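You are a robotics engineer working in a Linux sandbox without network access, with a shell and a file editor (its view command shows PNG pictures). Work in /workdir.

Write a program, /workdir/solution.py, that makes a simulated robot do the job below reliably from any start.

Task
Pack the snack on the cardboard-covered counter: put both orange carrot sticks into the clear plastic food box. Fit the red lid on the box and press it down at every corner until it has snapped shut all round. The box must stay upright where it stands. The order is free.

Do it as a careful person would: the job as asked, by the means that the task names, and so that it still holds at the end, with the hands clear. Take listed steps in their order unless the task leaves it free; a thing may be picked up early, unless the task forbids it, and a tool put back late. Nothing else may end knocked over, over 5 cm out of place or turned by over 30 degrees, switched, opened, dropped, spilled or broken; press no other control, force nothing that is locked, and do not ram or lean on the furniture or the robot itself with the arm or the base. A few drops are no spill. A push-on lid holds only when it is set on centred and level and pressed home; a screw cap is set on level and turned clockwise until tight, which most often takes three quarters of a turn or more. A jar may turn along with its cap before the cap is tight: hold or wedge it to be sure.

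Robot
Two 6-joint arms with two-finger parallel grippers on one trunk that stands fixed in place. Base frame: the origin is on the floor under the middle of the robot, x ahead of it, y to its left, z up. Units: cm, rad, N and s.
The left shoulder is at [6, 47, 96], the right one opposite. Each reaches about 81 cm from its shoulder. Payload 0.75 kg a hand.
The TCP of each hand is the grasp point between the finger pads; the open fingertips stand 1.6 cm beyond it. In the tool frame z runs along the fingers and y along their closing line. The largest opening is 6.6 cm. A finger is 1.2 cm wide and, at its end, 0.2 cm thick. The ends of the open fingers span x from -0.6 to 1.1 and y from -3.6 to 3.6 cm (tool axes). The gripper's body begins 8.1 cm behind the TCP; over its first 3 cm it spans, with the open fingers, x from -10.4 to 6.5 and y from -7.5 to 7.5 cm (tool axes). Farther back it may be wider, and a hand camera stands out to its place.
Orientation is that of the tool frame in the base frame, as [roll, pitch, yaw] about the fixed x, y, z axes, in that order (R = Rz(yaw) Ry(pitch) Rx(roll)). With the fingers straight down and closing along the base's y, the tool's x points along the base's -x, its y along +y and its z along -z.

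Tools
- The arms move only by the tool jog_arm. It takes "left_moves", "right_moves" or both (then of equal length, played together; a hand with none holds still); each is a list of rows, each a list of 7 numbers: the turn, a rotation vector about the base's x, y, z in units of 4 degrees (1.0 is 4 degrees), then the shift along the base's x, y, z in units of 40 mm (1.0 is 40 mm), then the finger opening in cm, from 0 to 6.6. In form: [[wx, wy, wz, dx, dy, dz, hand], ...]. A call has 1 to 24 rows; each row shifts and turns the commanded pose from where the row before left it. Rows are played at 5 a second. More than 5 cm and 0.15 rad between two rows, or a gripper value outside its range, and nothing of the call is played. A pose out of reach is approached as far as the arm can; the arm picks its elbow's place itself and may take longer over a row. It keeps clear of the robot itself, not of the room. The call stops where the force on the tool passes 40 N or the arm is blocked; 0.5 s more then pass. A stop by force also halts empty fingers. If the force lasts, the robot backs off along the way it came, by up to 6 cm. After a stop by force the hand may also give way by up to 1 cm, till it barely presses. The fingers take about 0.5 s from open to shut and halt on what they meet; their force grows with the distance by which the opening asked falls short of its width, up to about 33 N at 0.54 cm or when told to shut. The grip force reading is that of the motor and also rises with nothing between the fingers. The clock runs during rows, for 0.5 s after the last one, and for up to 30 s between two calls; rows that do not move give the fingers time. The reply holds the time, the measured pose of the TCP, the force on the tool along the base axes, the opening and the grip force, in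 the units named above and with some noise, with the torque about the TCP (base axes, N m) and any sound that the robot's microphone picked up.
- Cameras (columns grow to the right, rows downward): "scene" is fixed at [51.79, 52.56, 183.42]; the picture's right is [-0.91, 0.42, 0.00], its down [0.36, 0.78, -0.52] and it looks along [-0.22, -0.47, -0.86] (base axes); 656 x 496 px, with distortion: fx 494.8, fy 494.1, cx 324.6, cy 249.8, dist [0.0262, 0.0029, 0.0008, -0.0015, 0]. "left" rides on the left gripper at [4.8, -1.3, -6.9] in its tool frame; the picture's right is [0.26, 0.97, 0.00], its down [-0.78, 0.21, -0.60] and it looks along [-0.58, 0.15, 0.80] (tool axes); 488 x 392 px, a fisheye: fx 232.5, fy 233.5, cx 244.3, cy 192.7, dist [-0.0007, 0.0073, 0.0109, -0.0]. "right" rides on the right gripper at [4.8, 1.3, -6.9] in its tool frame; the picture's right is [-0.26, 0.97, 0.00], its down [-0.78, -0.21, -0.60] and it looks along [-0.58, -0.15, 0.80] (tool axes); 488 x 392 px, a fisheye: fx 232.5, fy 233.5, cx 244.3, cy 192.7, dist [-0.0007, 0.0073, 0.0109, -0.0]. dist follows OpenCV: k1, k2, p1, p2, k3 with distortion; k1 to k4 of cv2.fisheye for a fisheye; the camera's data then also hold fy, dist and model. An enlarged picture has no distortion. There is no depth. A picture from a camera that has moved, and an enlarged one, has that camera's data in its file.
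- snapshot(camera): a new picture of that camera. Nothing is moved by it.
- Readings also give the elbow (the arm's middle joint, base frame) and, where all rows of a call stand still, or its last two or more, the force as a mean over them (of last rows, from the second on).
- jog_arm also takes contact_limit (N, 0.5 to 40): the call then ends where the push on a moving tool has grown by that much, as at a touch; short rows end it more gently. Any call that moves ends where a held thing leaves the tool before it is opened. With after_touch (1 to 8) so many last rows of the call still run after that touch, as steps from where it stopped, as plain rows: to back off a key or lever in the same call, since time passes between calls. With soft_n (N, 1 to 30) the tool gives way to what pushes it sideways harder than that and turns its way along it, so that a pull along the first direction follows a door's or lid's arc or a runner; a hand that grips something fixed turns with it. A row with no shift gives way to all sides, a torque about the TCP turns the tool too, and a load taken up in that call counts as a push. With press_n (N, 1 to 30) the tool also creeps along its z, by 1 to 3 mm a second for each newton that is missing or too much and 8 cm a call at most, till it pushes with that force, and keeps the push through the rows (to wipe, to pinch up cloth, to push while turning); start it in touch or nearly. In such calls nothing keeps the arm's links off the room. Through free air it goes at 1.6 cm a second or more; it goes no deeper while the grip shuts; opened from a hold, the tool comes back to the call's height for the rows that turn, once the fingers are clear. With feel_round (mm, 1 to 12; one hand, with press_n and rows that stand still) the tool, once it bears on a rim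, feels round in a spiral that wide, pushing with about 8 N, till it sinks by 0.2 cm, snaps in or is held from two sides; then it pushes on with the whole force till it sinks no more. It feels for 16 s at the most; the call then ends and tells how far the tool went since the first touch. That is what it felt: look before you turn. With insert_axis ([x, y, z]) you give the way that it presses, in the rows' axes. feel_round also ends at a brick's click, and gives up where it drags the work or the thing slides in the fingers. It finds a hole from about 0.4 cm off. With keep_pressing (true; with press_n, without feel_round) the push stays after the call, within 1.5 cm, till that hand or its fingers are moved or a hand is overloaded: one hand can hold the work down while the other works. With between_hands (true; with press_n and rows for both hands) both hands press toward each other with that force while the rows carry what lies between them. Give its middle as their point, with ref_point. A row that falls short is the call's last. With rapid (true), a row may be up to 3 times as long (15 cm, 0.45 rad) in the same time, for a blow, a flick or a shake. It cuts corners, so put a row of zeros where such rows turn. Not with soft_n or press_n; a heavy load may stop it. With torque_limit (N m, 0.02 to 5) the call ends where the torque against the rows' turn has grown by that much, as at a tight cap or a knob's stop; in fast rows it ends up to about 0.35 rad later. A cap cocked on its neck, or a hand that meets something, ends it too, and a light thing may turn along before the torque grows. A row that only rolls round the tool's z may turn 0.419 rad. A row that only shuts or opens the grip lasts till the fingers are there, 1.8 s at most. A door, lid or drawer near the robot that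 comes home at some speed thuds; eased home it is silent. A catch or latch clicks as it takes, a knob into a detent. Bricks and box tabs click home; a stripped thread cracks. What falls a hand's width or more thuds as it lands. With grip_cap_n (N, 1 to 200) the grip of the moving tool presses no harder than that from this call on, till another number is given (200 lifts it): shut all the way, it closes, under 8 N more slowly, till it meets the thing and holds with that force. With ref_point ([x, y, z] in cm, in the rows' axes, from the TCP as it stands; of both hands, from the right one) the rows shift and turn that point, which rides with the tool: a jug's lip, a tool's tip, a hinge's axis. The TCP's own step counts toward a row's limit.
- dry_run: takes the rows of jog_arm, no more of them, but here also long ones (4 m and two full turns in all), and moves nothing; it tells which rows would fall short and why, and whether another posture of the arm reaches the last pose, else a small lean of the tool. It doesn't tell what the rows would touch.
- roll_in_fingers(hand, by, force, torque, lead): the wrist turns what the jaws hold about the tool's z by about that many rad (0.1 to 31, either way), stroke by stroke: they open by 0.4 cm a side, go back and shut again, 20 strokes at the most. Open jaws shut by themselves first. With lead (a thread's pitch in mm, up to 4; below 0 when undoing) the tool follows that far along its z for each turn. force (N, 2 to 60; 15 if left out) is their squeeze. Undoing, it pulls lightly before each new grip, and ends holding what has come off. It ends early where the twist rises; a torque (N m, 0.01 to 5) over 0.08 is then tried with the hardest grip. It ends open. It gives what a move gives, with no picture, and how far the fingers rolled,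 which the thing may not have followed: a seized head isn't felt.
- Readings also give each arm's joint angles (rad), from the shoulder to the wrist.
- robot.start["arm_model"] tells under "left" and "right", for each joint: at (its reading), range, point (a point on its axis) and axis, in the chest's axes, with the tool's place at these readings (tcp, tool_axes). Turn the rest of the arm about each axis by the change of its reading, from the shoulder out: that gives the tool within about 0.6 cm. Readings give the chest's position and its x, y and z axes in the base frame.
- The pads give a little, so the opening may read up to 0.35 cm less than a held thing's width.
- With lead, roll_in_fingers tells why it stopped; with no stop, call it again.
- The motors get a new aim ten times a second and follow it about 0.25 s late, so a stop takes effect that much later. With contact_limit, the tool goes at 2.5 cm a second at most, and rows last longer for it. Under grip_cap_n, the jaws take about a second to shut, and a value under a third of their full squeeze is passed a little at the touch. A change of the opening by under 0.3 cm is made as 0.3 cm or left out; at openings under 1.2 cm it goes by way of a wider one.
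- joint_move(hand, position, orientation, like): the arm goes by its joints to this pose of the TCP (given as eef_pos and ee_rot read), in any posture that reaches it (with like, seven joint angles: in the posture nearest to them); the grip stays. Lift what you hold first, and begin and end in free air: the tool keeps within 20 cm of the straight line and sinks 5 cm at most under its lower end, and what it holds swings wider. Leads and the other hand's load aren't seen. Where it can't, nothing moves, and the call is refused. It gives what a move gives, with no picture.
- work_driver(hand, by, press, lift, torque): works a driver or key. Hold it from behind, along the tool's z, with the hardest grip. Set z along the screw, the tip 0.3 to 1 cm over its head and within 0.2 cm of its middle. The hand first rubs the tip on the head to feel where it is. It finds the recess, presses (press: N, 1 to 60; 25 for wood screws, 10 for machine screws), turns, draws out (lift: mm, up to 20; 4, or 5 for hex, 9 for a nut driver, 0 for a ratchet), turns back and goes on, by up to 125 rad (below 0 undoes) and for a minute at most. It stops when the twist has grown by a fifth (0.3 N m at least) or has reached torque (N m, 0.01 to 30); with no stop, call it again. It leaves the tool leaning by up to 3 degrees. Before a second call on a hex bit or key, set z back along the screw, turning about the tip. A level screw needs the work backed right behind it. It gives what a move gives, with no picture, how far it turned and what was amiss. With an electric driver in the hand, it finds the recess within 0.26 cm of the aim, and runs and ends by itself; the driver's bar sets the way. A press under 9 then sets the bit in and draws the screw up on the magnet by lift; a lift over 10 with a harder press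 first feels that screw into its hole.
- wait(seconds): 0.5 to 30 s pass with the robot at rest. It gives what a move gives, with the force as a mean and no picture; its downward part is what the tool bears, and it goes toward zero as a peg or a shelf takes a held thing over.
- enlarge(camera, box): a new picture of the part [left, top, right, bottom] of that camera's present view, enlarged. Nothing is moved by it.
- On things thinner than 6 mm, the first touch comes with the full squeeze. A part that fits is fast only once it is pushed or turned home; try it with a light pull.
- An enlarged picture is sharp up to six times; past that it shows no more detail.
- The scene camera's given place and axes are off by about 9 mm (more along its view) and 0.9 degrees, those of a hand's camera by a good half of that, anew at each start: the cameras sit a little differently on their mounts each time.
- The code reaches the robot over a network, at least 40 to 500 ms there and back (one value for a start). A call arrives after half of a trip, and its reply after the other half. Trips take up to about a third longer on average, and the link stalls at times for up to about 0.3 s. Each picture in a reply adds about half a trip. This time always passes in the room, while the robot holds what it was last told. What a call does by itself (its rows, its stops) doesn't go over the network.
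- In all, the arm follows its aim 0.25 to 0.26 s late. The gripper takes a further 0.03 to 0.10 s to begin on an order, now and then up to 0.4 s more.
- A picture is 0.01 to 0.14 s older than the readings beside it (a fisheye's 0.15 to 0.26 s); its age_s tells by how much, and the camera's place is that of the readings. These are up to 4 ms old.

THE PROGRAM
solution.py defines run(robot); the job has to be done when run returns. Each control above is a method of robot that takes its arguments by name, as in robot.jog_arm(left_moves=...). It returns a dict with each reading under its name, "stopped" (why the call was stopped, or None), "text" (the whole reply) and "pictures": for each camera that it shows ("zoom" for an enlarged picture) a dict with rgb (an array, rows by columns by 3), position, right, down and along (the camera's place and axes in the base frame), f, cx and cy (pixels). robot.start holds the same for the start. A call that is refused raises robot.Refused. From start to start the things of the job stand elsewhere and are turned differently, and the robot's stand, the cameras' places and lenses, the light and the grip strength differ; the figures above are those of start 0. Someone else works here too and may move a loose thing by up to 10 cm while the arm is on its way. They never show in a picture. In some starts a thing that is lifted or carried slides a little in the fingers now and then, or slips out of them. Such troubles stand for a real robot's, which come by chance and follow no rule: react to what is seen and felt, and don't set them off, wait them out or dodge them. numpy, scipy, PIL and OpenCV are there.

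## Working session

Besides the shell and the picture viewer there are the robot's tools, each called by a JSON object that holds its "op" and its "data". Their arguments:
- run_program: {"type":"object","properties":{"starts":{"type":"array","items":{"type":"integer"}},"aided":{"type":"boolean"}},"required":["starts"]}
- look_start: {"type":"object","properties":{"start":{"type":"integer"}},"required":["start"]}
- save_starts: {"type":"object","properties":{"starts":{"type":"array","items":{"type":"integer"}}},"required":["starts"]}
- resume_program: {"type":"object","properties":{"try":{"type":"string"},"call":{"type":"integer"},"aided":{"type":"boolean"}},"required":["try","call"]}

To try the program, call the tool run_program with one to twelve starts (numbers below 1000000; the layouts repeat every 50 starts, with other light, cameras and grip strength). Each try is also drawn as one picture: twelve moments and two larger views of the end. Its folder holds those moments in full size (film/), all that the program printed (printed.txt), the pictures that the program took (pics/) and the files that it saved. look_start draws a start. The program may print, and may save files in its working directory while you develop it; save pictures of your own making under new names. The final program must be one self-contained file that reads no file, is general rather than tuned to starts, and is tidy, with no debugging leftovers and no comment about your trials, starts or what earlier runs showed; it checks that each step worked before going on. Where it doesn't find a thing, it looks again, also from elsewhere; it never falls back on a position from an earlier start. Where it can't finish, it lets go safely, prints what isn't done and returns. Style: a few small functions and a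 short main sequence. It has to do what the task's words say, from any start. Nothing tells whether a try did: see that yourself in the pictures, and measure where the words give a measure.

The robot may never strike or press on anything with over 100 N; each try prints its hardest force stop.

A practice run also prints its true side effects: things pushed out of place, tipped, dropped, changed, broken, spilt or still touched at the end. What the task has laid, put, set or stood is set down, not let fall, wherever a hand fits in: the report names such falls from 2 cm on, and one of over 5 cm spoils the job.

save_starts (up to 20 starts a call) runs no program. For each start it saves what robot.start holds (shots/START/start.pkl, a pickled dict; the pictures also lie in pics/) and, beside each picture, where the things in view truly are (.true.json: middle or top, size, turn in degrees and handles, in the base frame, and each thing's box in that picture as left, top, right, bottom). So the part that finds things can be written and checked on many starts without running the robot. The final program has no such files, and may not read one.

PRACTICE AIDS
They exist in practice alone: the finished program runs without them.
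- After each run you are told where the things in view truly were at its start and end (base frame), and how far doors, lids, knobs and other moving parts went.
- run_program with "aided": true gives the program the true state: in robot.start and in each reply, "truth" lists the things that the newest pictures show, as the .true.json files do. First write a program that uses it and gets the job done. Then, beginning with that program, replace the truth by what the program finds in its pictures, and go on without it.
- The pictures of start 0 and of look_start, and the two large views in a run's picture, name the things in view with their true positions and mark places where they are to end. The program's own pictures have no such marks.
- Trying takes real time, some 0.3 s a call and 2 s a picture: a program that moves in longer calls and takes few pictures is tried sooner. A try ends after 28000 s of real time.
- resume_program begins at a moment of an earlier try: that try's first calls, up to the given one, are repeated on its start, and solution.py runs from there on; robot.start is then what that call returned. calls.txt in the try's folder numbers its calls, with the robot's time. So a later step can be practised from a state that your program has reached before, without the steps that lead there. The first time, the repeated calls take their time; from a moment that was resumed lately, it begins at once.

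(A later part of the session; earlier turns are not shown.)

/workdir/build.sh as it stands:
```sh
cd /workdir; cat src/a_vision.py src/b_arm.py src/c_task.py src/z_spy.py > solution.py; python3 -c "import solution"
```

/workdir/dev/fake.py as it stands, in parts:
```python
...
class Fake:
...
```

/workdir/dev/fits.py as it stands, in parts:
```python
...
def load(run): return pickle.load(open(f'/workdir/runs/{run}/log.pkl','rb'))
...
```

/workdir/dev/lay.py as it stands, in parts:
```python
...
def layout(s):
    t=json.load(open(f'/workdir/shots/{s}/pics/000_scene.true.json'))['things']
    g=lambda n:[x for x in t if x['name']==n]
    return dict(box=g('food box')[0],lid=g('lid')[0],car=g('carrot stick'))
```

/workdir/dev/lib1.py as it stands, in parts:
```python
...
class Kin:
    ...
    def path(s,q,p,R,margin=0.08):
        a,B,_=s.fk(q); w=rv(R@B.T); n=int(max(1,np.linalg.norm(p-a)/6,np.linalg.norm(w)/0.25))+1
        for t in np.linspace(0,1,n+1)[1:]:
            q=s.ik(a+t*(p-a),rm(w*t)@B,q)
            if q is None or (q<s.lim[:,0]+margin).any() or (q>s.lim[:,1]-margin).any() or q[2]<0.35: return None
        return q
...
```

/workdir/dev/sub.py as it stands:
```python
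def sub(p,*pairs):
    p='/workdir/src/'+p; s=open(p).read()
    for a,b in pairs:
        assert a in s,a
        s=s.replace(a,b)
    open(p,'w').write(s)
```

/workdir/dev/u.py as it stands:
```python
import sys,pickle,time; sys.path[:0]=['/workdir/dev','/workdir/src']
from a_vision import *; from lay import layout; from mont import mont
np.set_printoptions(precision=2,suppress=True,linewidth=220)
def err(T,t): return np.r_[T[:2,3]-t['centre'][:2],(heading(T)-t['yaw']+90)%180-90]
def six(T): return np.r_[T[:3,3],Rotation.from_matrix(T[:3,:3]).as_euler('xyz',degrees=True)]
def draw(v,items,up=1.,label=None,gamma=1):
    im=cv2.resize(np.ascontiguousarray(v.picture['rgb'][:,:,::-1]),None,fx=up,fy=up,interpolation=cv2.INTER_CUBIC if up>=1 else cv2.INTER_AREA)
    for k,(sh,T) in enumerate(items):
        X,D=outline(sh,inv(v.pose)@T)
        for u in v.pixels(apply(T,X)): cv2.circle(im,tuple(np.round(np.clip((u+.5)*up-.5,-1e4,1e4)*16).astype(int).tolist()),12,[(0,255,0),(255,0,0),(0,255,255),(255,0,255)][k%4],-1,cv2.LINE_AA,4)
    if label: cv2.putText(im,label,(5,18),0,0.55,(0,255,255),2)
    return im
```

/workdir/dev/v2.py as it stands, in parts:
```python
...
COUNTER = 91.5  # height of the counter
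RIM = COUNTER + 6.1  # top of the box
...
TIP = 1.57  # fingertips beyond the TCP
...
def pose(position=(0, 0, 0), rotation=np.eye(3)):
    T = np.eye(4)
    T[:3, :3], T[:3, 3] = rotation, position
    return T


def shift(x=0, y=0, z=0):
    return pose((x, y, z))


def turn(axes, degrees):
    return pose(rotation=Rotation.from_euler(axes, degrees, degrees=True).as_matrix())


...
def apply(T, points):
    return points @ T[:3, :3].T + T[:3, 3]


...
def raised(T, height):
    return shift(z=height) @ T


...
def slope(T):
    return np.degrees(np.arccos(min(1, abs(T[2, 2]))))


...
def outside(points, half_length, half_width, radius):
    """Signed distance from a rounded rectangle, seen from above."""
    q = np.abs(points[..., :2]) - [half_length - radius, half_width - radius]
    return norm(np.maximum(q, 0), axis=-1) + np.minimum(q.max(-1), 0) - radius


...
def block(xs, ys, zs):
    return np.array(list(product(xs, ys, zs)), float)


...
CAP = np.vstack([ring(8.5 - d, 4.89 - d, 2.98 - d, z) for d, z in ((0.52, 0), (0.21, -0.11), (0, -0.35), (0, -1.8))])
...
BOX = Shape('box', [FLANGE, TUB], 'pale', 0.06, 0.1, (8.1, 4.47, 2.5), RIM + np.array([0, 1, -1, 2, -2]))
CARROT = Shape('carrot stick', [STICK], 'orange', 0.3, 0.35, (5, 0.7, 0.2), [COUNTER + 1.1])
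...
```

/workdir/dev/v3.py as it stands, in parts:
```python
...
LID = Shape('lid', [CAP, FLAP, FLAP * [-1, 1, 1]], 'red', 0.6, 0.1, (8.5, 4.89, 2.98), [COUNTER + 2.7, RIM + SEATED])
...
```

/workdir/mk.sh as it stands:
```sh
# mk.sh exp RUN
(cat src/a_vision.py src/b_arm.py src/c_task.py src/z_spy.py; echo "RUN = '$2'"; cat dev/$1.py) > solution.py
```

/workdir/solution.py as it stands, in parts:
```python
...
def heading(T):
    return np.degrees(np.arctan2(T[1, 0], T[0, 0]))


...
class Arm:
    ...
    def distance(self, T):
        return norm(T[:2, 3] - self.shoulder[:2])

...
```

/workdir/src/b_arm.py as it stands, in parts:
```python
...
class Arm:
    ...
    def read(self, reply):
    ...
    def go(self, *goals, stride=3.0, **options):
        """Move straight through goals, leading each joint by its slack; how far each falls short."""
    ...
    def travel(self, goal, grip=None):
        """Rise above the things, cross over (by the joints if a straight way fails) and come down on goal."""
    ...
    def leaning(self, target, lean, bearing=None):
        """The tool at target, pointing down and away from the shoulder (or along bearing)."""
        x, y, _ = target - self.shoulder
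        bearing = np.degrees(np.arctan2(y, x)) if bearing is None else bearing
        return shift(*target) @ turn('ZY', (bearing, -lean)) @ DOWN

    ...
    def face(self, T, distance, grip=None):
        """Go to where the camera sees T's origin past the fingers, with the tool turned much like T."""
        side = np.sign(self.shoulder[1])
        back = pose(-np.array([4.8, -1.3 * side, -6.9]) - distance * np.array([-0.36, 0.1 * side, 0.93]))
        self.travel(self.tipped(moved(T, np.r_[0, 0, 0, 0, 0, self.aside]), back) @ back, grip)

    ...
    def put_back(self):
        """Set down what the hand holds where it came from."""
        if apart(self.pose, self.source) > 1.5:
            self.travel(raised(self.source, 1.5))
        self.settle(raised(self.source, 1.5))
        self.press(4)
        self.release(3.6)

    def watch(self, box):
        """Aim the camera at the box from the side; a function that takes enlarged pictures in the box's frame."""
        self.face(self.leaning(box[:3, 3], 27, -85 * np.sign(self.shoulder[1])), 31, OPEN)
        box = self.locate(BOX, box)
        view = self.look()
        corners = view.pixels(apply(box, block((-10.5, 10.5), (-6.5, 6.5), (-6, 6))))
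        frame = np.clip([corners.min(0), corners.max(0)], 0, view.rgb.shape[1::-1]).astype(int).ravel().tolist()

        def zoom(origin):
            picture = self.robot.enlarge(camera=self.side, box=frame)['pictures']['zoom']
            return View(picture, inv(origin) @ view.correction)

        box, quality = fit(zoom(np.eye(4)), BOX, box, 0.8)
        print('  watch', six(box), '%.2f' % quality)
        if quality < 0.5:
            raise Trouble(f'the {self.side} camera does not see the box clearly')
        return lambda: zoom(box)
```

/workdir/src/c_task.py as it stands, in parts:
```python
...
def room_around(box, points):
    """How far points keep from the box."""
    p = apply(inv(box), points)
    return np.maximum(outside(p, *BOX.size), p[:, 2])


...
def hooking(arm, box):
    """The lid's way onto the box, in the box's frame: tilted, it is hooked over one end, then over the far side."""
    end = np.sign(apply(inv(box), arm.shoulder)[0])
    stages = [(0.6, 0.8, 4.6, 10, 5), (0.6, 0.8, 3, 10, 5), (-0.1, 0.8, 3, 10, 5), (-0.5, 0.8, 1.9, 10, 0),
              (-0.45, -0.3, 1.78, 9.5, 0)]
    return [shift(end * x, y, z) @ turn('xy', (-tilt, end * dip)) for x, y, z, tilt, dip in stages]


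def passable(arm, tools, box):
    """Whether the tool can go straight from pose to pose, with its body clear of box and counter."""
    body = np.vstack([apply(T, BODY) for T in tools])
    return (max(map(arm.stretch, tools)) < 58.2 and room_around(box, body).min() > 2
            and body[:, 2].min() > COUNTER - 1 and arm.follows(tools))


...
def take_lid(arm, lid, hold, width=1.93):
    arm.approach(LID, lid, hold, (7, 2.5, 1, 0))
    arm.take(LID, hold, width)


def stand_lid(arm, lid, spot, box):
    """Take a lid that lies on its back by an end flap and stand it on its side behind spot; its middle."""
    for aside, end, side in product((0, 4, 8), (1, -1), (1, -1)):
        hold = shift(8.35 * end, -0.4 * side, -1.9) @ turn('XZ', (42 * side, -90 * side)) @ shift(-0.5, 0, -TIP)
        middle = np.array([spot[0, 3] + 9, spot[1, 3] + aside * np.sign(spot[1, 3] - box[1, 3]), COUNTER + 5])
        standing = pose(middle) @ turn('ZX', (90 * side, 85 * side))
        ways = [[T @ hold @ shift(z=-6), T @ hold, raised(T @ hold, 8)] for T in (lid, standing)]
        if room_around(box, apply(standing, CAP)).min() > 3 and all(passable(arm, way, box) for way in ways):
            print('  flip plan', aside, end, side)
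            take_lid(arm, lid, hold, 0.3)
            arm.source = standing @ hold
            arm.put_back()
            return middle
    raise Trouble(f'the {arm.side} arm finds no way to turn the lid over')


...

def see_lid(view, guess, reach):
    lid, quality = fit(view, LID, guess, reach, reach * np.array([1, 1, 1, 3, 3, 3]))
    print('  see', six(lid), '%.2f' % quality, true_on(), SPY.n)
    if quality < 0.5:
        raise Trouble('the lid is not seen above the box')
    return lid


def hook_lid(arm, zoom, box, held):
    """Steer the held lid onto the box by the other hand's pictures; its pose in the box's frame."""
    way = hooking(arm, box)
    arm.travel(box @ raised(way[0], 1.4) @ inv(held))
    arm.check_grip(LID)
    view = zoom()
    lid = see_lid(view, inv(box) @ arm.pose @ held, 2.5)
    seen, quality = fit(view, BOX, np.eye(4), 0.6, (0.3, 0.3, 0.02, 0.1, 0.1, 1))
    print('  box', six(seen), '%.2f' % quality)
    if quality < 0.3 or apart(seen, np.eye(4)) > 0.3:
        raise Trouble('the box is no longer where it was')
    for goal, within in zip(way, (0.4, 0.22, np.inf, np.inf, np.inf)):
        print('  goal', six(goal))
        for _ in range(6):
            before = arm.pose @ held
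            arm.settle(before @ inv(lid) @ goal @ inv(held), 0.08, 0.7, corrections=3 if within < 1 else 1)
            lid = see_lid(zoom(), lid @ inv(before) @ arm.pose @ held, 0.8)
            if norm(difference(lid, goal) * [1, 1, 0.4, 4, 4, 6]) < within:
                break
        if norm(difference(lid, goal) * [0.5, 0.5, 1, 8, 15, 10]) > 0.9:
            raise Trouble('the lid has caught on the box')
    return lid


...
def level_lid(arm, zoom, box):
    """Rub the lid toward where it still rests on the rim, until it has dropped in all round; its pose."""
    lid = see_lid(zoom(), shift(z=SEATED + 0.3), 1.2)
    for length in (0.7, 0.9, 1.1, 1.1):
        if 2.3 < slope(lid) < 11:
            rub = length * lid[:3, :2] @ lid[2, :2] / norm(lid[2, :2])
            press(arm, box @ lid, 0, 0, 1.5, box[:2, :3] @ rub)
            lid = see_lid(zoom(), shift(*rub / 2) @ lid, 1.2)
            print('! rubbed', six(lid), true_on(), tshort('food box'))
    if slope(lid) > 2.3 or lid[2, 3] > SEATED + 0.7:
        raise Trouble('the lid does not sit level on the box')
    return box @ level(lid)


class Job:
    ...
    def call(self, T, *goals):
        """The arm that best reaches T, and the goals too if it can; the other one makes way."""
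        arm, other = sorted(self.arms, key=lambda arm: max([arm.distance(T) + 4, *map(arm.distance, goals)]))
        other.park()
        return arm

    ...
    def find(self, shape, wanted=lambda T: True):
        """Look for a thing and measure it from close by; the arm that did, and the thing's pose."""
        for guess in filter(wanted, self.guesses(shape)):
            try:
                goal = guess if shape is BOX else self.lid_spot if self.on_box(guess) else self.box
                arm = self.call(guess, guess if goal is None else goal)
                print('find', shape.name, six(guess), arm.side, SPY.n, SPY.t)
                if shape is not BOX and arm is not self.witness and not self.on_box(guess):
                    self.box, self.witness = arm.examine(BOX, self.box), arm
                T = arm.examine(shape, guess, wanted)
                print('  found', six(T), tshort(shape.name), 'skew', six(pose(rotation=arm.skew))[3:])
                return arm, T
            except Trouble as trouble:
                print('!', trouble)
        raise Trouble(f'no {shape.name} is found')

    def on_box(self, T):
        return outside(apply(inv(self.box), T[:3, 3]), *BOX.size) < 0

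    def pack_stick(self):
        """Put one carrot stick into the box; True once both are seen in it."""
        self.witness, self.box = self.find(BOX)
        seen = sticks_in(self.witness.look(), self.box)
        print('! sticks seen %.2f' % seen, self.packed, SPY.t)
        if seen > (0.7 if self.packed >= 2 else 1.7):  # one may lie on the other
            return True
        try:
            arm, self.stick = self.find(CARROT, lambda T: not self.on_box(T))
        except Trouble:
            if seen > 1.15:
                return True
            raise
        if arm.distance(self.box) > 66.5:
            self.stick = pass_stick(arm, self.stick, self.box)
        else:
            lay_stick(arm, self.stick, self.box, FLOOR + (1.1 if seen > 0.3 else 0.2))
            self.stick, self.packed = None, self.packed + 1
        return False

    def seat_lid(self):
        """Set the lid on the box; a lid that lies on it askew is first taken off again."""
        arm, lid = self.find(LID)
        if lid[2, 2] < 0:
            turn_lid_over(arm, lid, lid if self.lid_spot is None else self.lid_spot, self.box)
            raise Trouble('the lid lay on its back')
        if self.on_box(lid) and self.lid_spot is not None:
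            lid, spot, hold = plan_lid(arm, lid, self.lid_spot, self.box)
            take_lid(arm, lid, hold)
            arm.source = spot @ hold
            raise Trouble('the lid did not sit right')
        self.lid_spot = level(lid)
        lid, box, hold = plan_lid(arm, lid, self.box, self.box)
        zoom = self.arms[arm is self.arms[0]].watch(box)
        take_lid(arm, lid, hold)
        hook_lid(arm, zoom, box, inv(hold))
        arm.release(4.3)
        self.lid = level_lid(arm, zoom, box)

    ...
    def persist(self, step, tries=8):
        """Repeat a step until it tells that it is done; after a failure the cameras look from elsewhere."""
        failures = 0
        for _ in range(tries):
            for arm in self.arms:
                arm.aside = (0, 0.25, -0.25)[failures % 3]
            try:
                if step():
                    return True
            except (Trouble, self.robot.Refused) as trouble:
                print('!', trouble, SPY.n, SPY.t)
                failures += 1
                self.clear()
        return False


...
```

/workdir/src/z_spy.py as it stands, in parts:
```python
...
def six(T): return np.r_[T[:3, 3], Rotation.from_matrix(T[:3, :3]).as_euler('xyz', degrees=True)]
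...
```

View /workdir/v/a.png

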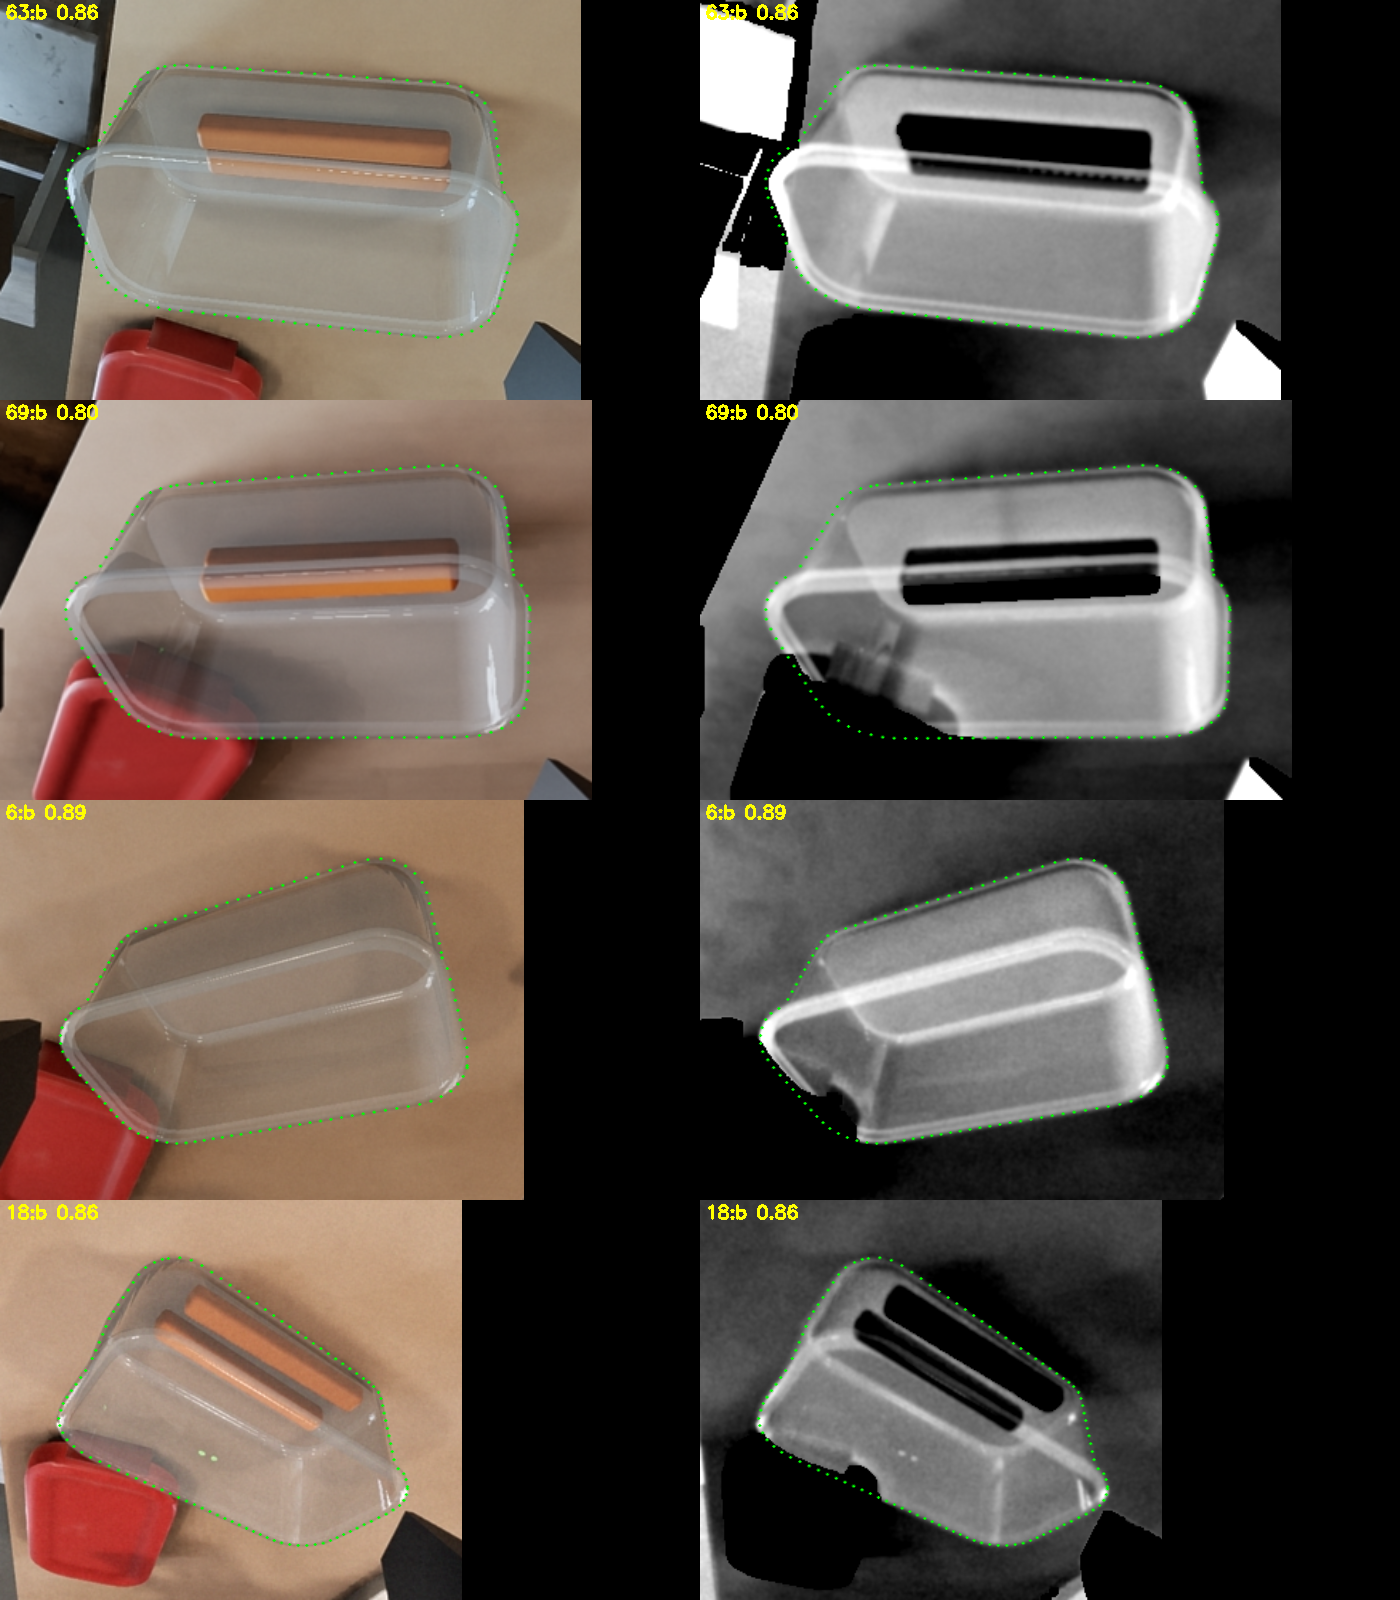

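```bash
cd /workdir/dev && cat t72.py; cat t68.py
```

```text
from fits import *
import glob,os,types
from multiprocessing import Pool
cv2.setNumThreads(1)
SRC=open('../src/a_vision.py').read()
def variant(*subs):
    s=SRC
    for a,b in subs: assert a in s,a; s=s.replace(a,b)
    m=types.ModuleType('v'); exec(s,m.__dict__); return m
exec(open(sys.argv[1]).read())
M={k:variant(*s) for k,s in VAR.items()}
def job(run):
    L=load(run); out=[]; F=[e for e in L if e[0]=='fit']; rng=np.random.default_rng(1)
    for i,e in enumerate(F):
        k=e[2]
        if e[1]=='dark' or k['reach']==1.2 and tuple(k['doubt'])==(2,2,2,6,6,6): continue
        if e[1]=='red' and k['reach'] in (0.8,0.6) and i%3: continue
        d=np.array(k['doubt'],float); sp=np.r_[np.minimum(d[:3],k['reach']/3),np.radians(np.minimum(d[3:]/1.5,2*k['reach']))]
        gs=[k['guess']]+[k['guess']@twist(rng.normal(size=6)*sp) for _ in range(2)]
        res={}
        for name,m in M.items():
            v=m.View(k['pictures'][0]); v.pose=k['poses'][0].copy(); sh={'red':m.LID,'pale':m.BOX,'orange':m.CARROT}[e[1]]
            res[name]=[m.fit(v,sh,g,k['reach'],k['doubt']) for g in gs]
        out.append((run,i,(e[1],k['reach'],str(k['pictures'][0].get('model'))),res))
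    return out
if __name__=='__main__':
    runs=[os.path.basename(d) for a in sys.argv[2:] for d in sorted(glob.glob('../runs/%s*'%a))]
    R=sum(Pool(2).map(job,runs,1),[]); pickle.dump(R,open('/tmp/t72.pkl','wb'))
    for k in sorted({r[2] for r in R}):
        S=[r[3] for r in R if r[2]==k]; s='%-26s %3d'%(k,len(S))
        for name in M:
            q=np.array([[x[1] for x in r[name]] for r in S]); best=np.array([max(x[1] for n in r for x in r[n]) for r in S])[:,None]
            s+=' | %s %d/%d q%.2f'%(name,(q[:,0]<.8*best[:,0]).sum(),(q[:,1:]<.8*best).sum(),np.median(q))
        print(s)
from fits import *
import glob,os
from multiprocessing import Pool
cv2.setNumThreads(1)
def job(run):
    L=load(run); out=[]; cache={}
    F=[e for e in L if e[0]=='fit']
    for i,e in enumerate(F):
        k=e[2]
        if e[1]=='dark': continue
        if k['reach']==1.2 and tuple(k['doubt'])==(2,2,2,6,6,6): continue
        v=views(e)[0]
        T,q=fit(v,SH[e[1]],k['guess'],k['reach'],k['doubt'])
        out.append((run,i,e[1],k['reach'],k['pictures'][0].get('model'),e[3][1],q,difference(e[3][0],T)))
    return out
if __name__=='__main__':
    runs=[os.path.basename(d) for a in sys.argv[1:] for d in sorted(glob.glob('../runs/%s*'%a))]
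    R=sum(Pool(2).map(job,runs,1),[])
    pickle.dump(R,open('/tmp/t68.pkl','wb'))
    keys=sorted({(r[2],r[3],str(r[4])) for r in R})
    for k in keys:
        S=[r for r in R if (r[2],r[3],str(r[4]))==k]; a=np.array([r[5] for r in S]); b=np.array([r[6] for r in S]); d=np.array([norm(r[7][:3]) for r in S])
        print(k,len(S),'old',np.percentile(a,[0,10,50]),'new',np.percentile(b,[0,10,50]),'move',np.percentile(d,[50,90,100]))
    for r in R:
        if norm(r[7][:3])>0.45 or r[6]<r[5]-0.15: print(r[0],r[1],r[2],r[3],'%.2f %.2f'%(r[5],r[6]),r[7][:3],np.degrees(r[7][3:]).round(1))
```

```bash
cd /workdir/dev && cp v3.py ../src/a_vision.py && cat > w1.py <<'E'
VAR=dict(new=[],old=[("        if reach >= 0.25:  # the outermost","        if 0:  # the outermost"),("    if shape is LID:  # glare","    if 0:  # glare")])
E
time python3 t72.py w1.py 042 043 029
```

```text
('orange', 0.6, 'fisheye')  61 | new 0/0 q0.81 | old 0/0 q0.81
('orange', 1.2, 'fisheye')  96 | new 3/4 q0.58 | old 3/4 q0.58
('orange', 1.2, 'radial')   78 | new 6/12 q0.70 | old 6/12 q0.70
('orange', 2, 'fisheye')    55 | new 0/0 q0.92 | old 0/0 q0.92
('orange', 3, 'fisheye')    68 | new 0/0 q0.88 | old 0/0 q0.88
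('pale', 0.6, 'None')       33 | new 0/0 q0.71 | old 0/0 q0.71
('pale', 0.75, 'fisheye')   55 | new 1/2 q0.67 | old 1/3 q0.67
('pale', 0.8, 'None')       43 | new 0/0 q0.86 | old 0/0 q0.85
('red', 0.6, 'fisheye')     35 | new 0/0 q0.76 | old 0/0 q0.77
('red', 0.8, 'None')        57 | new 0/0 q0.91 | old 0/0 q0.91
('red', 1.2, 'None')        60 | new 0/0 q0.94 | old 1/2 q0.93
('red', 2.5, 'None')        33 | new 0/0 q0.90 | old 0/0 q0.88
('red', 3, 'fisheye')      192 | new 0/1 q0.78 | old 0/0 q0.78
real	4m28.244s
user	8m39.081s
sys	0m2.450s
```

```bash
cd /workdir/dev && cat > t76.py <<'E'
from fits import *
import os
sys.path.insert(0,'/workdir'); import solution as S
from scipy.spatial.distance import cdist
def P(r,s): return pose(r[s+'_eef_pos'],Rotation.from_euler('xyz',r[s+'_ee_rot']).as_matrix())
rows=[]
for run in sorted(os.listdir('../runs')):
    if run[:3] not in ('025','026','029','037','042','043'): continue
    L=load(run); last=None; k=0
    for e in L:
        if e[0]=='call' and 'left_eef_pos' in e[3]: last=e[3]
        if e[0]=='fit' and e[1]=='red' and e[2]['reach']==2.5 and e[2]['pictures'][0].get('model')!='fisheye':
            b=[t for t in last['truth'] if t['name']=='food box']
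            if not b: continue
            c=np.r_[b[0]['centre'][:2],RIM]; Lf,Rt=P(last,'left'),P(last,'right'); cam=np.array(e[2]['pictures'][0]['position'])-c; w=(Rt@shift(z=-15))[:3,3]-c
            az=lambda v: np.degrees(np.arctan2(v[1],v[0]))%360
            rows.append((az(w)-az(cam),'%s box %s h %d cam az %d el %d d %d | wrist az %d | gap %.1f q %.2f'%(run[:3]+'_'+run[9:],c[:2],b[0]['yaw']%180,az(cam),np.degrees(np.arcsin(cam[2]/norm(cam))),norm(cam),az(w),cdist(apply(Lf,S.HAND),apply(Rt,S.HAND)).min(),e[3][1])))
for a,s in sorted(rows): print('%4d'%a,s)
E
python3 t76.py; cd ..; for f in runs/04[23]_*/out.txt runs/037_*/out.txt; do grep -B40 "rubbed" $f | grep "  see\|rubbed" | sed 's/  */ /g; s/\[ /[/g' | awk -v f=$f '/rubbed/{if(!n++)printf "%s first: %s\n",f,p2; printf "      -> %s %s %s %s %s %s\n",$3,$4,$5,$6,$7,$8} {p2=p1;p1=$0}' | cut -c1-130 ; done | grep -v "^$" | head -80
```

```text
  58 043_122 box [43.9 -1.4] h 47 cam az 110 el 39 d 30 | wrist az 168 | gap 2.3 q 0.68
  71 037_102 box [47.1 -8.4] h 79 cam az 103 el 35 d 30 | wrist az 174 | gap 5.4 q 0.95
  71 026_52 box [47.  -8.5] h 81 cam az 103 el 36 d 29 | wrist az 175 | gap 5.1 q 0.87
  72 025_27 box [48.  -3.7] h 85 cam az 103 el 36 d 30 | wrist az 175 | gap 5.3 q 0.90
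  73 037_105 box [45.4 -2.3] h 67 cam az 103 el 40 d 29 | wrist az 176 | gap 4.6 q 0.90
  73 029_61 box [39.9 -0.6] h 90 cam az 106 el 39 d 30 | wrist az 179 | gap 6.3 q 0.91
  75 029_57 box [37.6 -0.4] h 92 cam az 107 el 38 d 31 | wrist az 183 | gap 7.5 q 0.87
  76 025_20 box [45.3  4.3] h 57 cam az 103 el 38 d 30 | wrist az 179 | gap 6.7 q 0.94
  77 043_120 box [44.6  4.8] h 58 cam az 102 el 38 d 30 | wrist az 180 | gap 6.7 q 0.80
  78 037_115 box [42.1  1.2] h 85 cam az 105 el 40 d 30 | wrist az 184 | gap 5.9 q 0.89
  80 037_107 box [37.6 -0.3] h 93 cam az 102 el 39 d 30 | wrist az 183 | gap 6.9 q 0.95
  80 043_111 box [40.4 -0.9] h 88 cam az 101 el 39 d 30 | wrist az 182 | gap 6.2 q 0.93
  84 029_65 box [41.6  1.4] h 86 cam az 101 el 41 d 29 | wrist az 186 | gap 5.9 q 0.96
  84 029_65 box [42.1  0.8] h 86 cam az 101 el 41 d 29 | wrist az 186 | gap 6.0 q 0.94
  87 042_110 box [40.5 -3.9] h 91 cam az 100 el 40 d 28 | wrist az 187 | gap 6.2 q 0.83
  89 025_33 box [48.  -2.3] h 95 cam az 102 el 39 d 29 | wrist az 191 | gap 8.1 q 0.85
  90 029_60 box [40.8 -3.8] h 92 cam az 99 el 41 d 28 | wrist az 189 | gap 6.9 q 0.90
  92 029_67 box [41.3  6.5] h 96 cam az 102 el 41 d 29 | wrist az 194 | gap 7.6 q 0.88
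  93 043_117 box [41.4  6.4] h 95 cam az 101 el 39 d 29 | wrist az 194 | gap 7.8 q 0.93
  98 026_56 box [41.9  7.3] h 107 cam az 101 el 39 d 29 | wrist az 200 | gap 10.5 q 0.92
  98 042_106 box [41.2  7.4] h 105 cam az 101 el 40 d 29 | wrist az 199 | gap 9.5 q 0.91
  98 043_106 box [41.3  7.4] h 105 cam az 101 el 39 d 29 | wrist az 199 | gap 9.1 q 0.92
 102 043_120 box [40.1  7.5] h 69 cam az 88 el 38 d 30 | wrist az 191 | gap 12.0 q 0.96
 105 042_106 box [41.4  7.1] h 113 cam az 101 el 39 d 30 | wrist az 206 | gap 11.8 q 0.90
 108 029_63 box [47.5 -9.7] h 160 cam az 102 el 33 d 29 | wrist az 210 | gap 15.8 q 0.86
 110 037_113 box [47.5 -9.7] h 160 cam az 104 el 33 d 29 | wrist az 214 | gap 15.6 q 0.91
 114 026_63 box [ 47.1 -10.1] h 161 cam az 104 el 35 d 28 | wrist az 218 | gap 15.8 q 0.82
 116 026_53 box [45.7 -1.4] h 125 cam az 101 el 40 d 28 | wrist az 217 | gap 12.0 q 0.96
 117 037_103 box [46.3 -1.7] h 125 cam az 101 el 41 d 29 | wrist az 218 | gap 12.6 q 0.86
 119 029_53 box [46.5 -2. ] h 125 cam az 100 el 40 d 28 | wrist az 219 | gap 12.8 q 0.95
 119 026_53 box [46.4 -1.9] h 126 cam az 100 el 40 d 28 | wrist az 220 | gap 13.5 q 0.90
 129 037_118 box [33.5 -3. ] h 139 cam az 101 el 40 d 30 | wrist az 231 | gap 15.8 q 0.94
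 130 043_123 box [36.9  4.6] h 138 cam az 102 el 41 d 30 | wrist az 232 | gap 14.3 q 0.95
 133 037_121 box [39.2  2.8] h 153 cam az 103 el 40 d 30 | wrist az 236 | gap 15.9 q 0.93
 134 037_118 box [32.2 -3.1] h 144 cam az 105 el 41 d 29 | wrist az 239 | gap 16.3 q 0.97
 138 026_54 box [41.1  0.3] h 150 cam az 101 el 39 d 28 | wrist az 239 | gap 14.8 q 0.86
 139 042_104 box [41.4  0.5] h 150 cam az 99 el 39 d 29 | wrist az 239 | gap 15.2 q 0.57
 140 025_0 box [46.7 11. ] h 169 cam az 100 el 37 d 28 | wrist az 241 | gap 16.2 q 0.95
 146 043_125 box [43.3 10.1] h 162 cam az 99 el 40 d 29 | wrist az 246 | gap 16.1 q 0.91
 150 025_9 box [37.8  2.3] h 20 cam az 101 el 39 d 30 | wrist az 252 | gap 18.5 q 0.84
 151 025_1 box [41.2 -4.4] h 11 cam az 102 el 41 d 29 | wrist az 253 | gap 17.3 q 0.84
 152 043_109 box [37.6  2.9] h 20 cam az 101 el 39 d 30 | wrist az 253 | gap 18.7 q 0.82
 153 042_124 box [33.5  7.5] h 148 cam az 102 el 40 d 30 | wrist az 255 | gap 16.2 q 0.95
 154 025_16 box [33.5 -7.8] h 12 cam az 100 el 39 d 29 | wrist az 255 | gap 17.5 q 0.94
 155 042_116 box [32.2 -7.3] h 13 cam az 100 el 41 d 29 | wrist az 256 | gap 15.1 q 0.84
 158 043_125 box [43.4  8.7] h 159 cam az 84 el 39 d 29 | wrist az 243 | gap 16.9 q 0.93
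 159 042_119 box [38.5  4.3] h 14 cam az 99 el 39 d 29 | wrist az 259 | gap 17.7 q 0.89
 161 026_64 box [35.2  1.2] h 21 cam az 101 el 40 d 30 | wrist az 262 | gap 17.6 q 0.80
 166 042_112 box [35.2  5. ] h 26 cam az 102 el 40 d 29 | wrist az 269 | gap 17.9 q 0.85
 167 043_114 box [35.2  1.2] h 24 cam az 100 el 40 d 30 | wrist az 268 | gap 16.3 q 0.86
 168 029_62 box [35.2  5.1] h 27 cam az 101 el 42 d 28 | wrist az 270 | gap 17.4 q 0.84
 174 043_109 box [38.7  5.3] h 20 cam az 86 el 39 d 30 | wrist az 260 | gap 17.8 q 0.80
 175 043_126 box [44.1 -3. ] h 6 cam az 101 el 40 d 28 | wrist az 276 | gap 15.4 q 0.88
 181 042_108 box [37.8  1.9] h 43 cam az 102 el 40 d 30 | wrist az 283 | gap 17.0 q 0.87
 181 025_8 box [37.7  1.9] h 44 cam az 103 el 41 d 30 | wrist az 284 | gap 18.2 q 0.86
 183 043_114 box [35.2  1.4] h 36 cam az 87 el 40 d 30 | wrist az 271 | gap 17.8 q 0.84
 200 043_114 box [33.5  2.4] h 45 cam az 88 el 38 d 30 | wrist az 288 | gap 16.7 q 0.84
runs/042_start104/out.txt first:  see [0.44 -0.55 1.46 -2.89 -3.21 -0.38] 0.93 true [0.14 -0.03 1.2 ] 1 tilt 4 162
      -> [0.74 -0.96 1.13 -0.1 -0.37 -0.61]
runs/042_start108/out.txt first:  see [0.33 -0.43 1.47 -8.49 -0.01 0.62] 0.97 true [0. -0.28 1.4 ] -1 tilt 9 144
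      -> [0.33 -0.96 0.93 0.29 -0.05 1.59]
runs/042_start110/out.txt first:  see [-0.29 -0.47 1.25 -6.56 1.4 -0.11] 0.91 true [0. 0.2 1.3] -1 tilt 7 167
      -> [-0.47 -0.96 0.88 -0.52 0.32 0.18]
runs/042_start116/out.txt first:  see [0.5 -0.17 1.47 -8.64 0.57 0. ] 0.98 true [0.02 -0.32 1.4 ] 0 tilt 9 159
      -> [0.35 -0.71 1.47 -8.55 0.65 0.43]
      -> [0.11 -1.48 1.31 -2.31 -2. 0.53]
      -> [0.37 -1.62 0.95 0.52 0.7 0.55]
runs/042_start124/out.txt first:  see [-0.4 -0.81 1.51 -2.58 -2.68 -2.2 ] 0.98 true [0. 0. 1.2] 0 tilt 4 145
      -> [-0.04 -1.23 1.17 0.3 0.11 -2.78]
runs/043_start109/out.txt first:  see [0.54 -0.77 1.76 7.14 -1.27 0.48] 0.93 true [0.06 -1.3 1.3 ] -1 tilt 11 150
      -> [0.75 -0.32 1.71 7.02 -1.05 0.79]
      -> [0.86 0.29 1.7 6.49 -1.08 1.44]
      -> [1.3 1.23 1.64 6.41 -0.71 0.89]
      -> [1.73 1.96 1.59 6.15 -0.77 0.76]
runs/043_start114/out.txt first:  see [0.72 -0.89 1.79 6.36 5.06 1.12] 0.73 true [-0.28 0.42 2.1 ] -8 tilt 9 250
      -> [0.54 -0.73 1.8 5.4 4.19 1.17]
      -> [0.16 0.1 2.21 6.89 4.2 1.29]
      -> [-0.1 0.59 2.18 6.78 4.22 1.31]
      -> [-0.6 1.33 2.16 6.37 4.48 1.56]
runs/043_start117/out.txt first:  see [-0.46 -2.55 1.44 -10.67 -0.1 -0.21] 0.86 true [0. -1.1 1.3] 0 tilt 11 146
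      -> [-0.42 -3.06 1.48 -10.23 0.08 0.09]
      -> [-0.16 -3.73 1.49 -10.07 0.11 -0.11]
      -> [0.06 -4.52 1.5 -9.8 0.13 -0.41]
      -> [0.19 -5.12 1.51 -10.01 -0.01 -0.97]
runs/043_start120/out.txt first:  see [0.01 -3.44 1.47 -10.66 -0.07 11.13] 0.89 true [-0.03 1.26 1.3 ] -1 tilt 11 153
      -> [-0.06 -3.5 1.49 -10.7 -0.02 11.17]
      -> [-0.1 -3.51 1.48 -10.68 -0.07 11.13]
      -> [-0.09 -3.61 1.48 -10.45 0.09 11.74]
      -> [-0.01 -4.16 1.49 -10.27 0.06 12.05]
runs/043_start123/out.txt first:  see [-0.65 -0.52 1.15 -1.99 -3.25 -0.02] 0.95 true [-0.07 0.07 1.2 ] 0 tilt 4 140
      -> [-0.33 -0.86 0.76 0.64 -0.59 -0.52]
runs/043_start125/out.txt first:  see [0.61 -1.24 1.47 -8.77 -0.94 -1.76] 0.96 true [-0.01 0.32 1.4 ] 0 tilt 9 149
      -> [0.61 -1.31 1.45 -8.86 -1.02 -1.68]
      -> [0.6 -1.35 1.45 -8.84 -1.04 -1.63]
      -> [0.6 -1.4 1.46 -8.83 -1.05 -1.64]
      -> [0.59 -1.44 1.46 -8.75 -1.02 -1.67]
      -> [0.43 -0.6 1.31 -2.11 -3.74 -0.3
      -> [0.54 -0.75 0.99 0.83 -0.88 -0.8
runs/037_start105/out.txt first:  see [-0.39 -0.38 1.46 -6.64 1.45 0.88] 0.98 true [-0.06 -0.13 1.3 ] 0 tilt 7 93
      -> [-0.41 -0.76 1.35 -2.94 2.94 0.68]
      -> [-1.01 -1.14 1.06 -0.16 0.06 1.1
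runs/037_start107/out.txt first:  see [-0.3 -0.33 1.28 -6.92 1.39 1.24] 0.95 true [-0.11 -0.19 1.3 ] 0 tilt 7 121
      -> [-0.4 -0.82 0.88 -0.76 0.18 1.23]
runs/037_start115/out.txt first:  see [-0.66 -0.48 1.42 -7.13 -0.83 1.34] 0.99 true [0.01 -0.2 1.3 ] 0 tilt 7 57
      -> [-0.5 -0.97 1.32 -3.52 -2.53 1.11]
      -> [0.19 -1.6 0.93 -0.73 0.18 1.15]
runs/037_start121/out.txt first:  see [0.45 -0.41 1.37 -5.61 -1.68 1.14] 0.98 true [-0.09 0.18 1.3 ] 1 tilt 7 58
      -> [0.61 -1.03 0.9 0.7 -0.51 0.82]
```

```bash
cd /workdir/dev && python3 - <<'E'
from sub import sub
sub('b_arm.py',
("np.r_[0, 0, 0, 0, 0, self.aside]", "np.r_[0, 0, 0, 0, 0, side * self.aside]"),
("27, -85 * np.sign", "27, -94 * np.sign"))
sub('c_task.py',
("""    stages = [(0.6, 0.8, 4.6, 10, 5), (0.6, 0.8, 3, 10, 5), (-0.1, 0.8, 3, 10, 5), (-0.5, 0.8, 1.9, 10, 0),
              (-0.45, -0.3, 1.78, 9.5, 0)]
""","""    stages = [(0.6, 0.8, 4.6, 10, 5), (0.6, 0.8, 3, 10, 5), (-0.1, 0.8, 3, 10, 5), (-0.5, 0.8, 2.2, 10, 0),
              (-0.45, -0.3, 2.1, 10, 0), (-0.45, -0.35, 1.7, 9.5, 0)]
"""),
("(0.4, 0.22, np.inf, np.inf, np.inf)", "(0.4, 0.22, *[np.inf] * 4)"),
("(0.7, 0.9, 1.1, 1.1):\n        if 2.3 < slope(lid) < 11:", "(0.7, 0.9, 1.1):\n        if 2.3 < slope(lid) < 10:"),
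("(0, 0.25, -0.25)[failures % 3]", "(0, -0.22, 0.15)[failures % 3]"),
("""    def on_box(self, T):
        return outside(apply(inv(self.box), T[:3, 3]), *BOX.size) < 0
""","""    def on_box(self, shape, T):
        return outside(apply(inv(self.box), T[:3, 3]), *BOX.size) < shape.size[1] - 0.9
"""),
("self.lid_spot if self.on_box(guess) else","self.lid_spot if self.on_box(shape, guess) else"),
("and not self.on_box(guess):","and not self.on_box(shape, guess):"),
("not self.on_box(T))","not self.on_box(CARROT, T))"),
("if self.on_box(lid) and","if self.on_box(LID, lid) and"))
s=open('/workdir/src/c_task.py').read()
a=s.index('def stand_lid'); b=s.index('def see_lid')
s=s[:a]+'''def move_by_flap(arm, lid, goals, tilt, box):
    """Take a lid that lies on its back by an end flap and set it down at one of the goals; which one, if any."""
    for goal, end, side in product(goals, (1, -1), (1, -1)):
        hold = shift(8.35 * end, -0.4 * side, -1.9) @ turn('XZ', (tilt * side, -90 * side)) @ shift(-0.5, 0, -TIP)
        ways = [[T @ hold @ shift(z=-6), T @ hold, raised(T @ hold, 8)] for T in (lid, goal)]
        if room_around(box, apply(goal, CAP)).min() > 3 and all(passable(arm, way, box) for way in ways):
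            print('  flip plan', six(goal), end, side)
            take_lid(arm, lid, hold, 0.3)
            arm.source = goal @ hold
            arm.put_back()
            return goal


def turn_lid_over(arm, lid, spot, box):
    """Stand the lid on its side behind spot and tip it onto its flaps; where there is no room, first move it to spot."""
    places = [shift(spot[0, 3], spot[1, 3] + aside * np.sign(spot[1, 3] - box[1, 3]), COUNTER) for aside in (0, 4, 8)]
    goals = [T @ shift(9, 0, 5) @ turn('ZX', (90 * side, 85 * side)) for T in places for side in (1, -1)]
    standing = move_by_flap(arm, lid, goals, 42, box)
    if standing is None:
        move_by_flap(arm, lid, [T @ turn('ZX', (90 * side, 180)) for T in places for side in (1, -1)], 0, box)
        return
    behind = arm.leaning(standing[:3, 3] + [4, 0, 2.5 + TIP], 0)
    arm.go(raised(arm.pose, 5))
    arm.travel(raised(behind, 7), 0)
    arm.go(behind, shift(x=-6) @ behind, stride=0.7)


'''+s[b:]
open('/workdir/src/c_task.py','w').write(s)
E
cd /workdir; sh build.sh; cat dev/lay.py | head -30; cat mk.sh; cat dev/exp_flip.py; cat dev/exp_base.py
```

```text
import json,pickle,numpy as np
def layout(s):
    t=json.load(open(f'/workdir/shots/{s}/pics/000_scene.true.json'))['things']
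    g=lambda n:[x for x in t if x['name']==n]
    return dict(box=g('food box')[0],lid=g('lid')[0],car=g('carrot stick'))
# mk.sh exp RUN
(cat src/a_vision.py src/b_arm.py src/c_task.py src/z_spy.py; echo "RUN = '$2'"; cat dev/$1.py) > solution.py
def resume(robot):
    first = pickle.load(open('/workdir/runs/%s/log.pkl' % RUN, 'rb'))[0][3]
    robot.start = first
    job = Job(robot)
    r = robot.wait(seconds=0.5)
    for a in job.arms: a.read(r)
    return job
def _run(robot):
    job = resume(robot)
    job.box = shift(46.45, -8.3, 96.86) @ turn('z', 81.9)
    job.lid_spot = shift(36.16, -27.11, 94.26) @ turn('z', 92.7)
    job.clear()
    job.persist(job.close_box, 3)
    job.clear()

def resume(robot):
    first = pickle.load(open('/workdir/runs/%s/log.pkl' % RUN, 'rb'))[0][3]
    robot.start = first
    job = Job(robot)
    r = robot.wait(seconds=0.5)
    for a in job.arms: a.read(r)
    t = [x for x in r['truth'] if x['name'] == 'food box'][0]
    job.box = shift(*t['centre'][:2], RIM) @ turn('z', t['yaw'])
    return job
```

```bash
cd /workdir/dev && cat > t77.py <<'E'
import sys,pickle,time,numpy as np,io,contextlib
sys.path[:0]=['/workdir','/workdir/dev']
import solution as S; from fake import Fake; from lay import layout
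from multiprocessing import Pool
S.cv2.setNumThreads(1)
F=Fake(0); A=F.A
class Done(Exception): pass
def tl(arm,lid,hold,w): raise Done(S.slope(hold))
S.take_lid=tl
def one(n):
    rng=np.random.default_rng(n); L=layout(n%20); b=L['box']; l=L['lid']
    box=S.shift(*b['centre'][:2],S.RIM)@S.turn('z',b['yaw']); spot=S.shift(*l['centre'][:2],94.2)@S.turn('z',90)
    while True:
        f=rng.uniform(0,1.1); p=spot[:2,3]*(1-f)+box[:2,3]*f+rng.normal(size=2)*6
        lid=S.shift(*p,S.COUNTER)@S.turn('ZX',(rng.uniform(0,360),180))
        if p[0]>29 and S.room_around(box,S.apply(lid,S.CAP)).min()>0: break
    arm=min(A.values(),key=lambda a:max(a.distance(lid)+4,a.distance(box)))
    t=time.time()
    try:
        with contextlib.redirect_stdout(io.StringIO()): S.turn_lid_over(arm,lid,spot,box)
        r='none'
    except Done as d: r='stand' if d.args[0]>20 else 'lie'
    return r,arm.side,p.round(),round(S.heading(lid))%180,box[:2,3],round(time.time()-t,1)
R=Pool(2).map(one,range(120))
from collections import Counter; print(Counter((r[0],r[1]) for r in R),max(r[-1] for r in R))
for r in R:
    if r[0]=='none': print(r)
E
python3 t77.py
```

```text
Counter({('stand', 'right'): 109, ('none', 'left'): 8, ('none', 'right'): 3}) 0.3
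('none', 'left', array([37., -4.]), 1, array([46.7, 11. ]), 0.1)
('none', 'left', array([50.,  0.]), 8, array([46.7, 11. ]), 0.0)
('none', 'left', array([42.,  3.]), 170, array([40.2, -0.8]), 0.3)
('none', 'left', array([49.,  3.]), 85, array([38.7,  1.9]), 0.0)
('none', 'right', array([43., -3.]), 118, array([41.2, -4.4]), 0.0)
('none', 'right', array([35.,  2.]), 1, array([33.5, -7.8]), 0.0)
('none', 'left', array([41., -2.]), 177, array([46.7, 11. ]), 0.0)
('none', 'left', array([60.,  2.]), 99, array([46.7, 11. ]), 0.0)
('none', 'left', array([54., 17.]), 148, array([46.7, 11. ]), 0.2)
('none', 'left', array([61.,  5.]), 124, array([47.1, -8.4]), 0.0)
('none', 'right', array([50., -2.]), 52, array([38.7,  1.9]), 0.0)
```

```bash
cd /workdir/dev && python3 - <<'E'
from sub import sub
sub('c_task.py',
("""                goal = guess if shape is BOX else self.lid_spot if self.on_box(shape, guess) else self.box
                arm = self.call(guess, guess if goal is None else goal)
""","""                goal = self.box if shape is CARROT or self.lid_spot is None else self.lid_spot
                arm = self.call(guess, guess if shape is BOX else goal)
"""))
s=open('t77.py').read()
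s=s.replace("max(a.distance(lid)+4,a.distance(box))","max(a.distance(lid)+4,a.distance(spot))").replace("S.room_around(box,S.apply(lid,S.CAP)).min()>0","S.room_around(box,S.apply(lid,S.block(np.linspace(-8,8,9),np.linspace(-4.6,4.6,7),[0]))).min()>0").replace("range(120)","range(400)")
open('t77.py','w').write(s)
E
cd ..; sh build.sh; python3 dev/t77.py
```

```text
Counter({('stand', 'right'): 390, ('none', 'right'): 10}) 0.2
('none', 'right', array([35.,  2.]), 1, array([33.5, -7.8]), 0.0)
('none', 'right', array([61.,  5.]), 124, array([47.1, -8.4]), 0.0)
('none', 'right', array([46.,  8.]), 160, array([41.2, -4.4]), 0.0)
('none', 'right', array([31., 11.]), 50, array([40.2, -0.8]), 0.0)
('none', 'right', array([45., 12.]), 153, array([47.1, -8.4]), 0.0)
('none', 'right', array([52.,  3.]), 31, array([37.6, -0.3]), 0.0)
('none', 'right', array([52., -1.]), 72, array([37.8,  2.3]), 0.0)
('none', 'right', array([37., 15.]), 4, array([41. ,  0.3]), 0.0)
('none', 'right', array([33., 11.]), 9, array([41. ,  0.3]), 0.0)
('none', 'right', array([48., -2.]), 95, array([37.6, -0.3]), 0.0)
```

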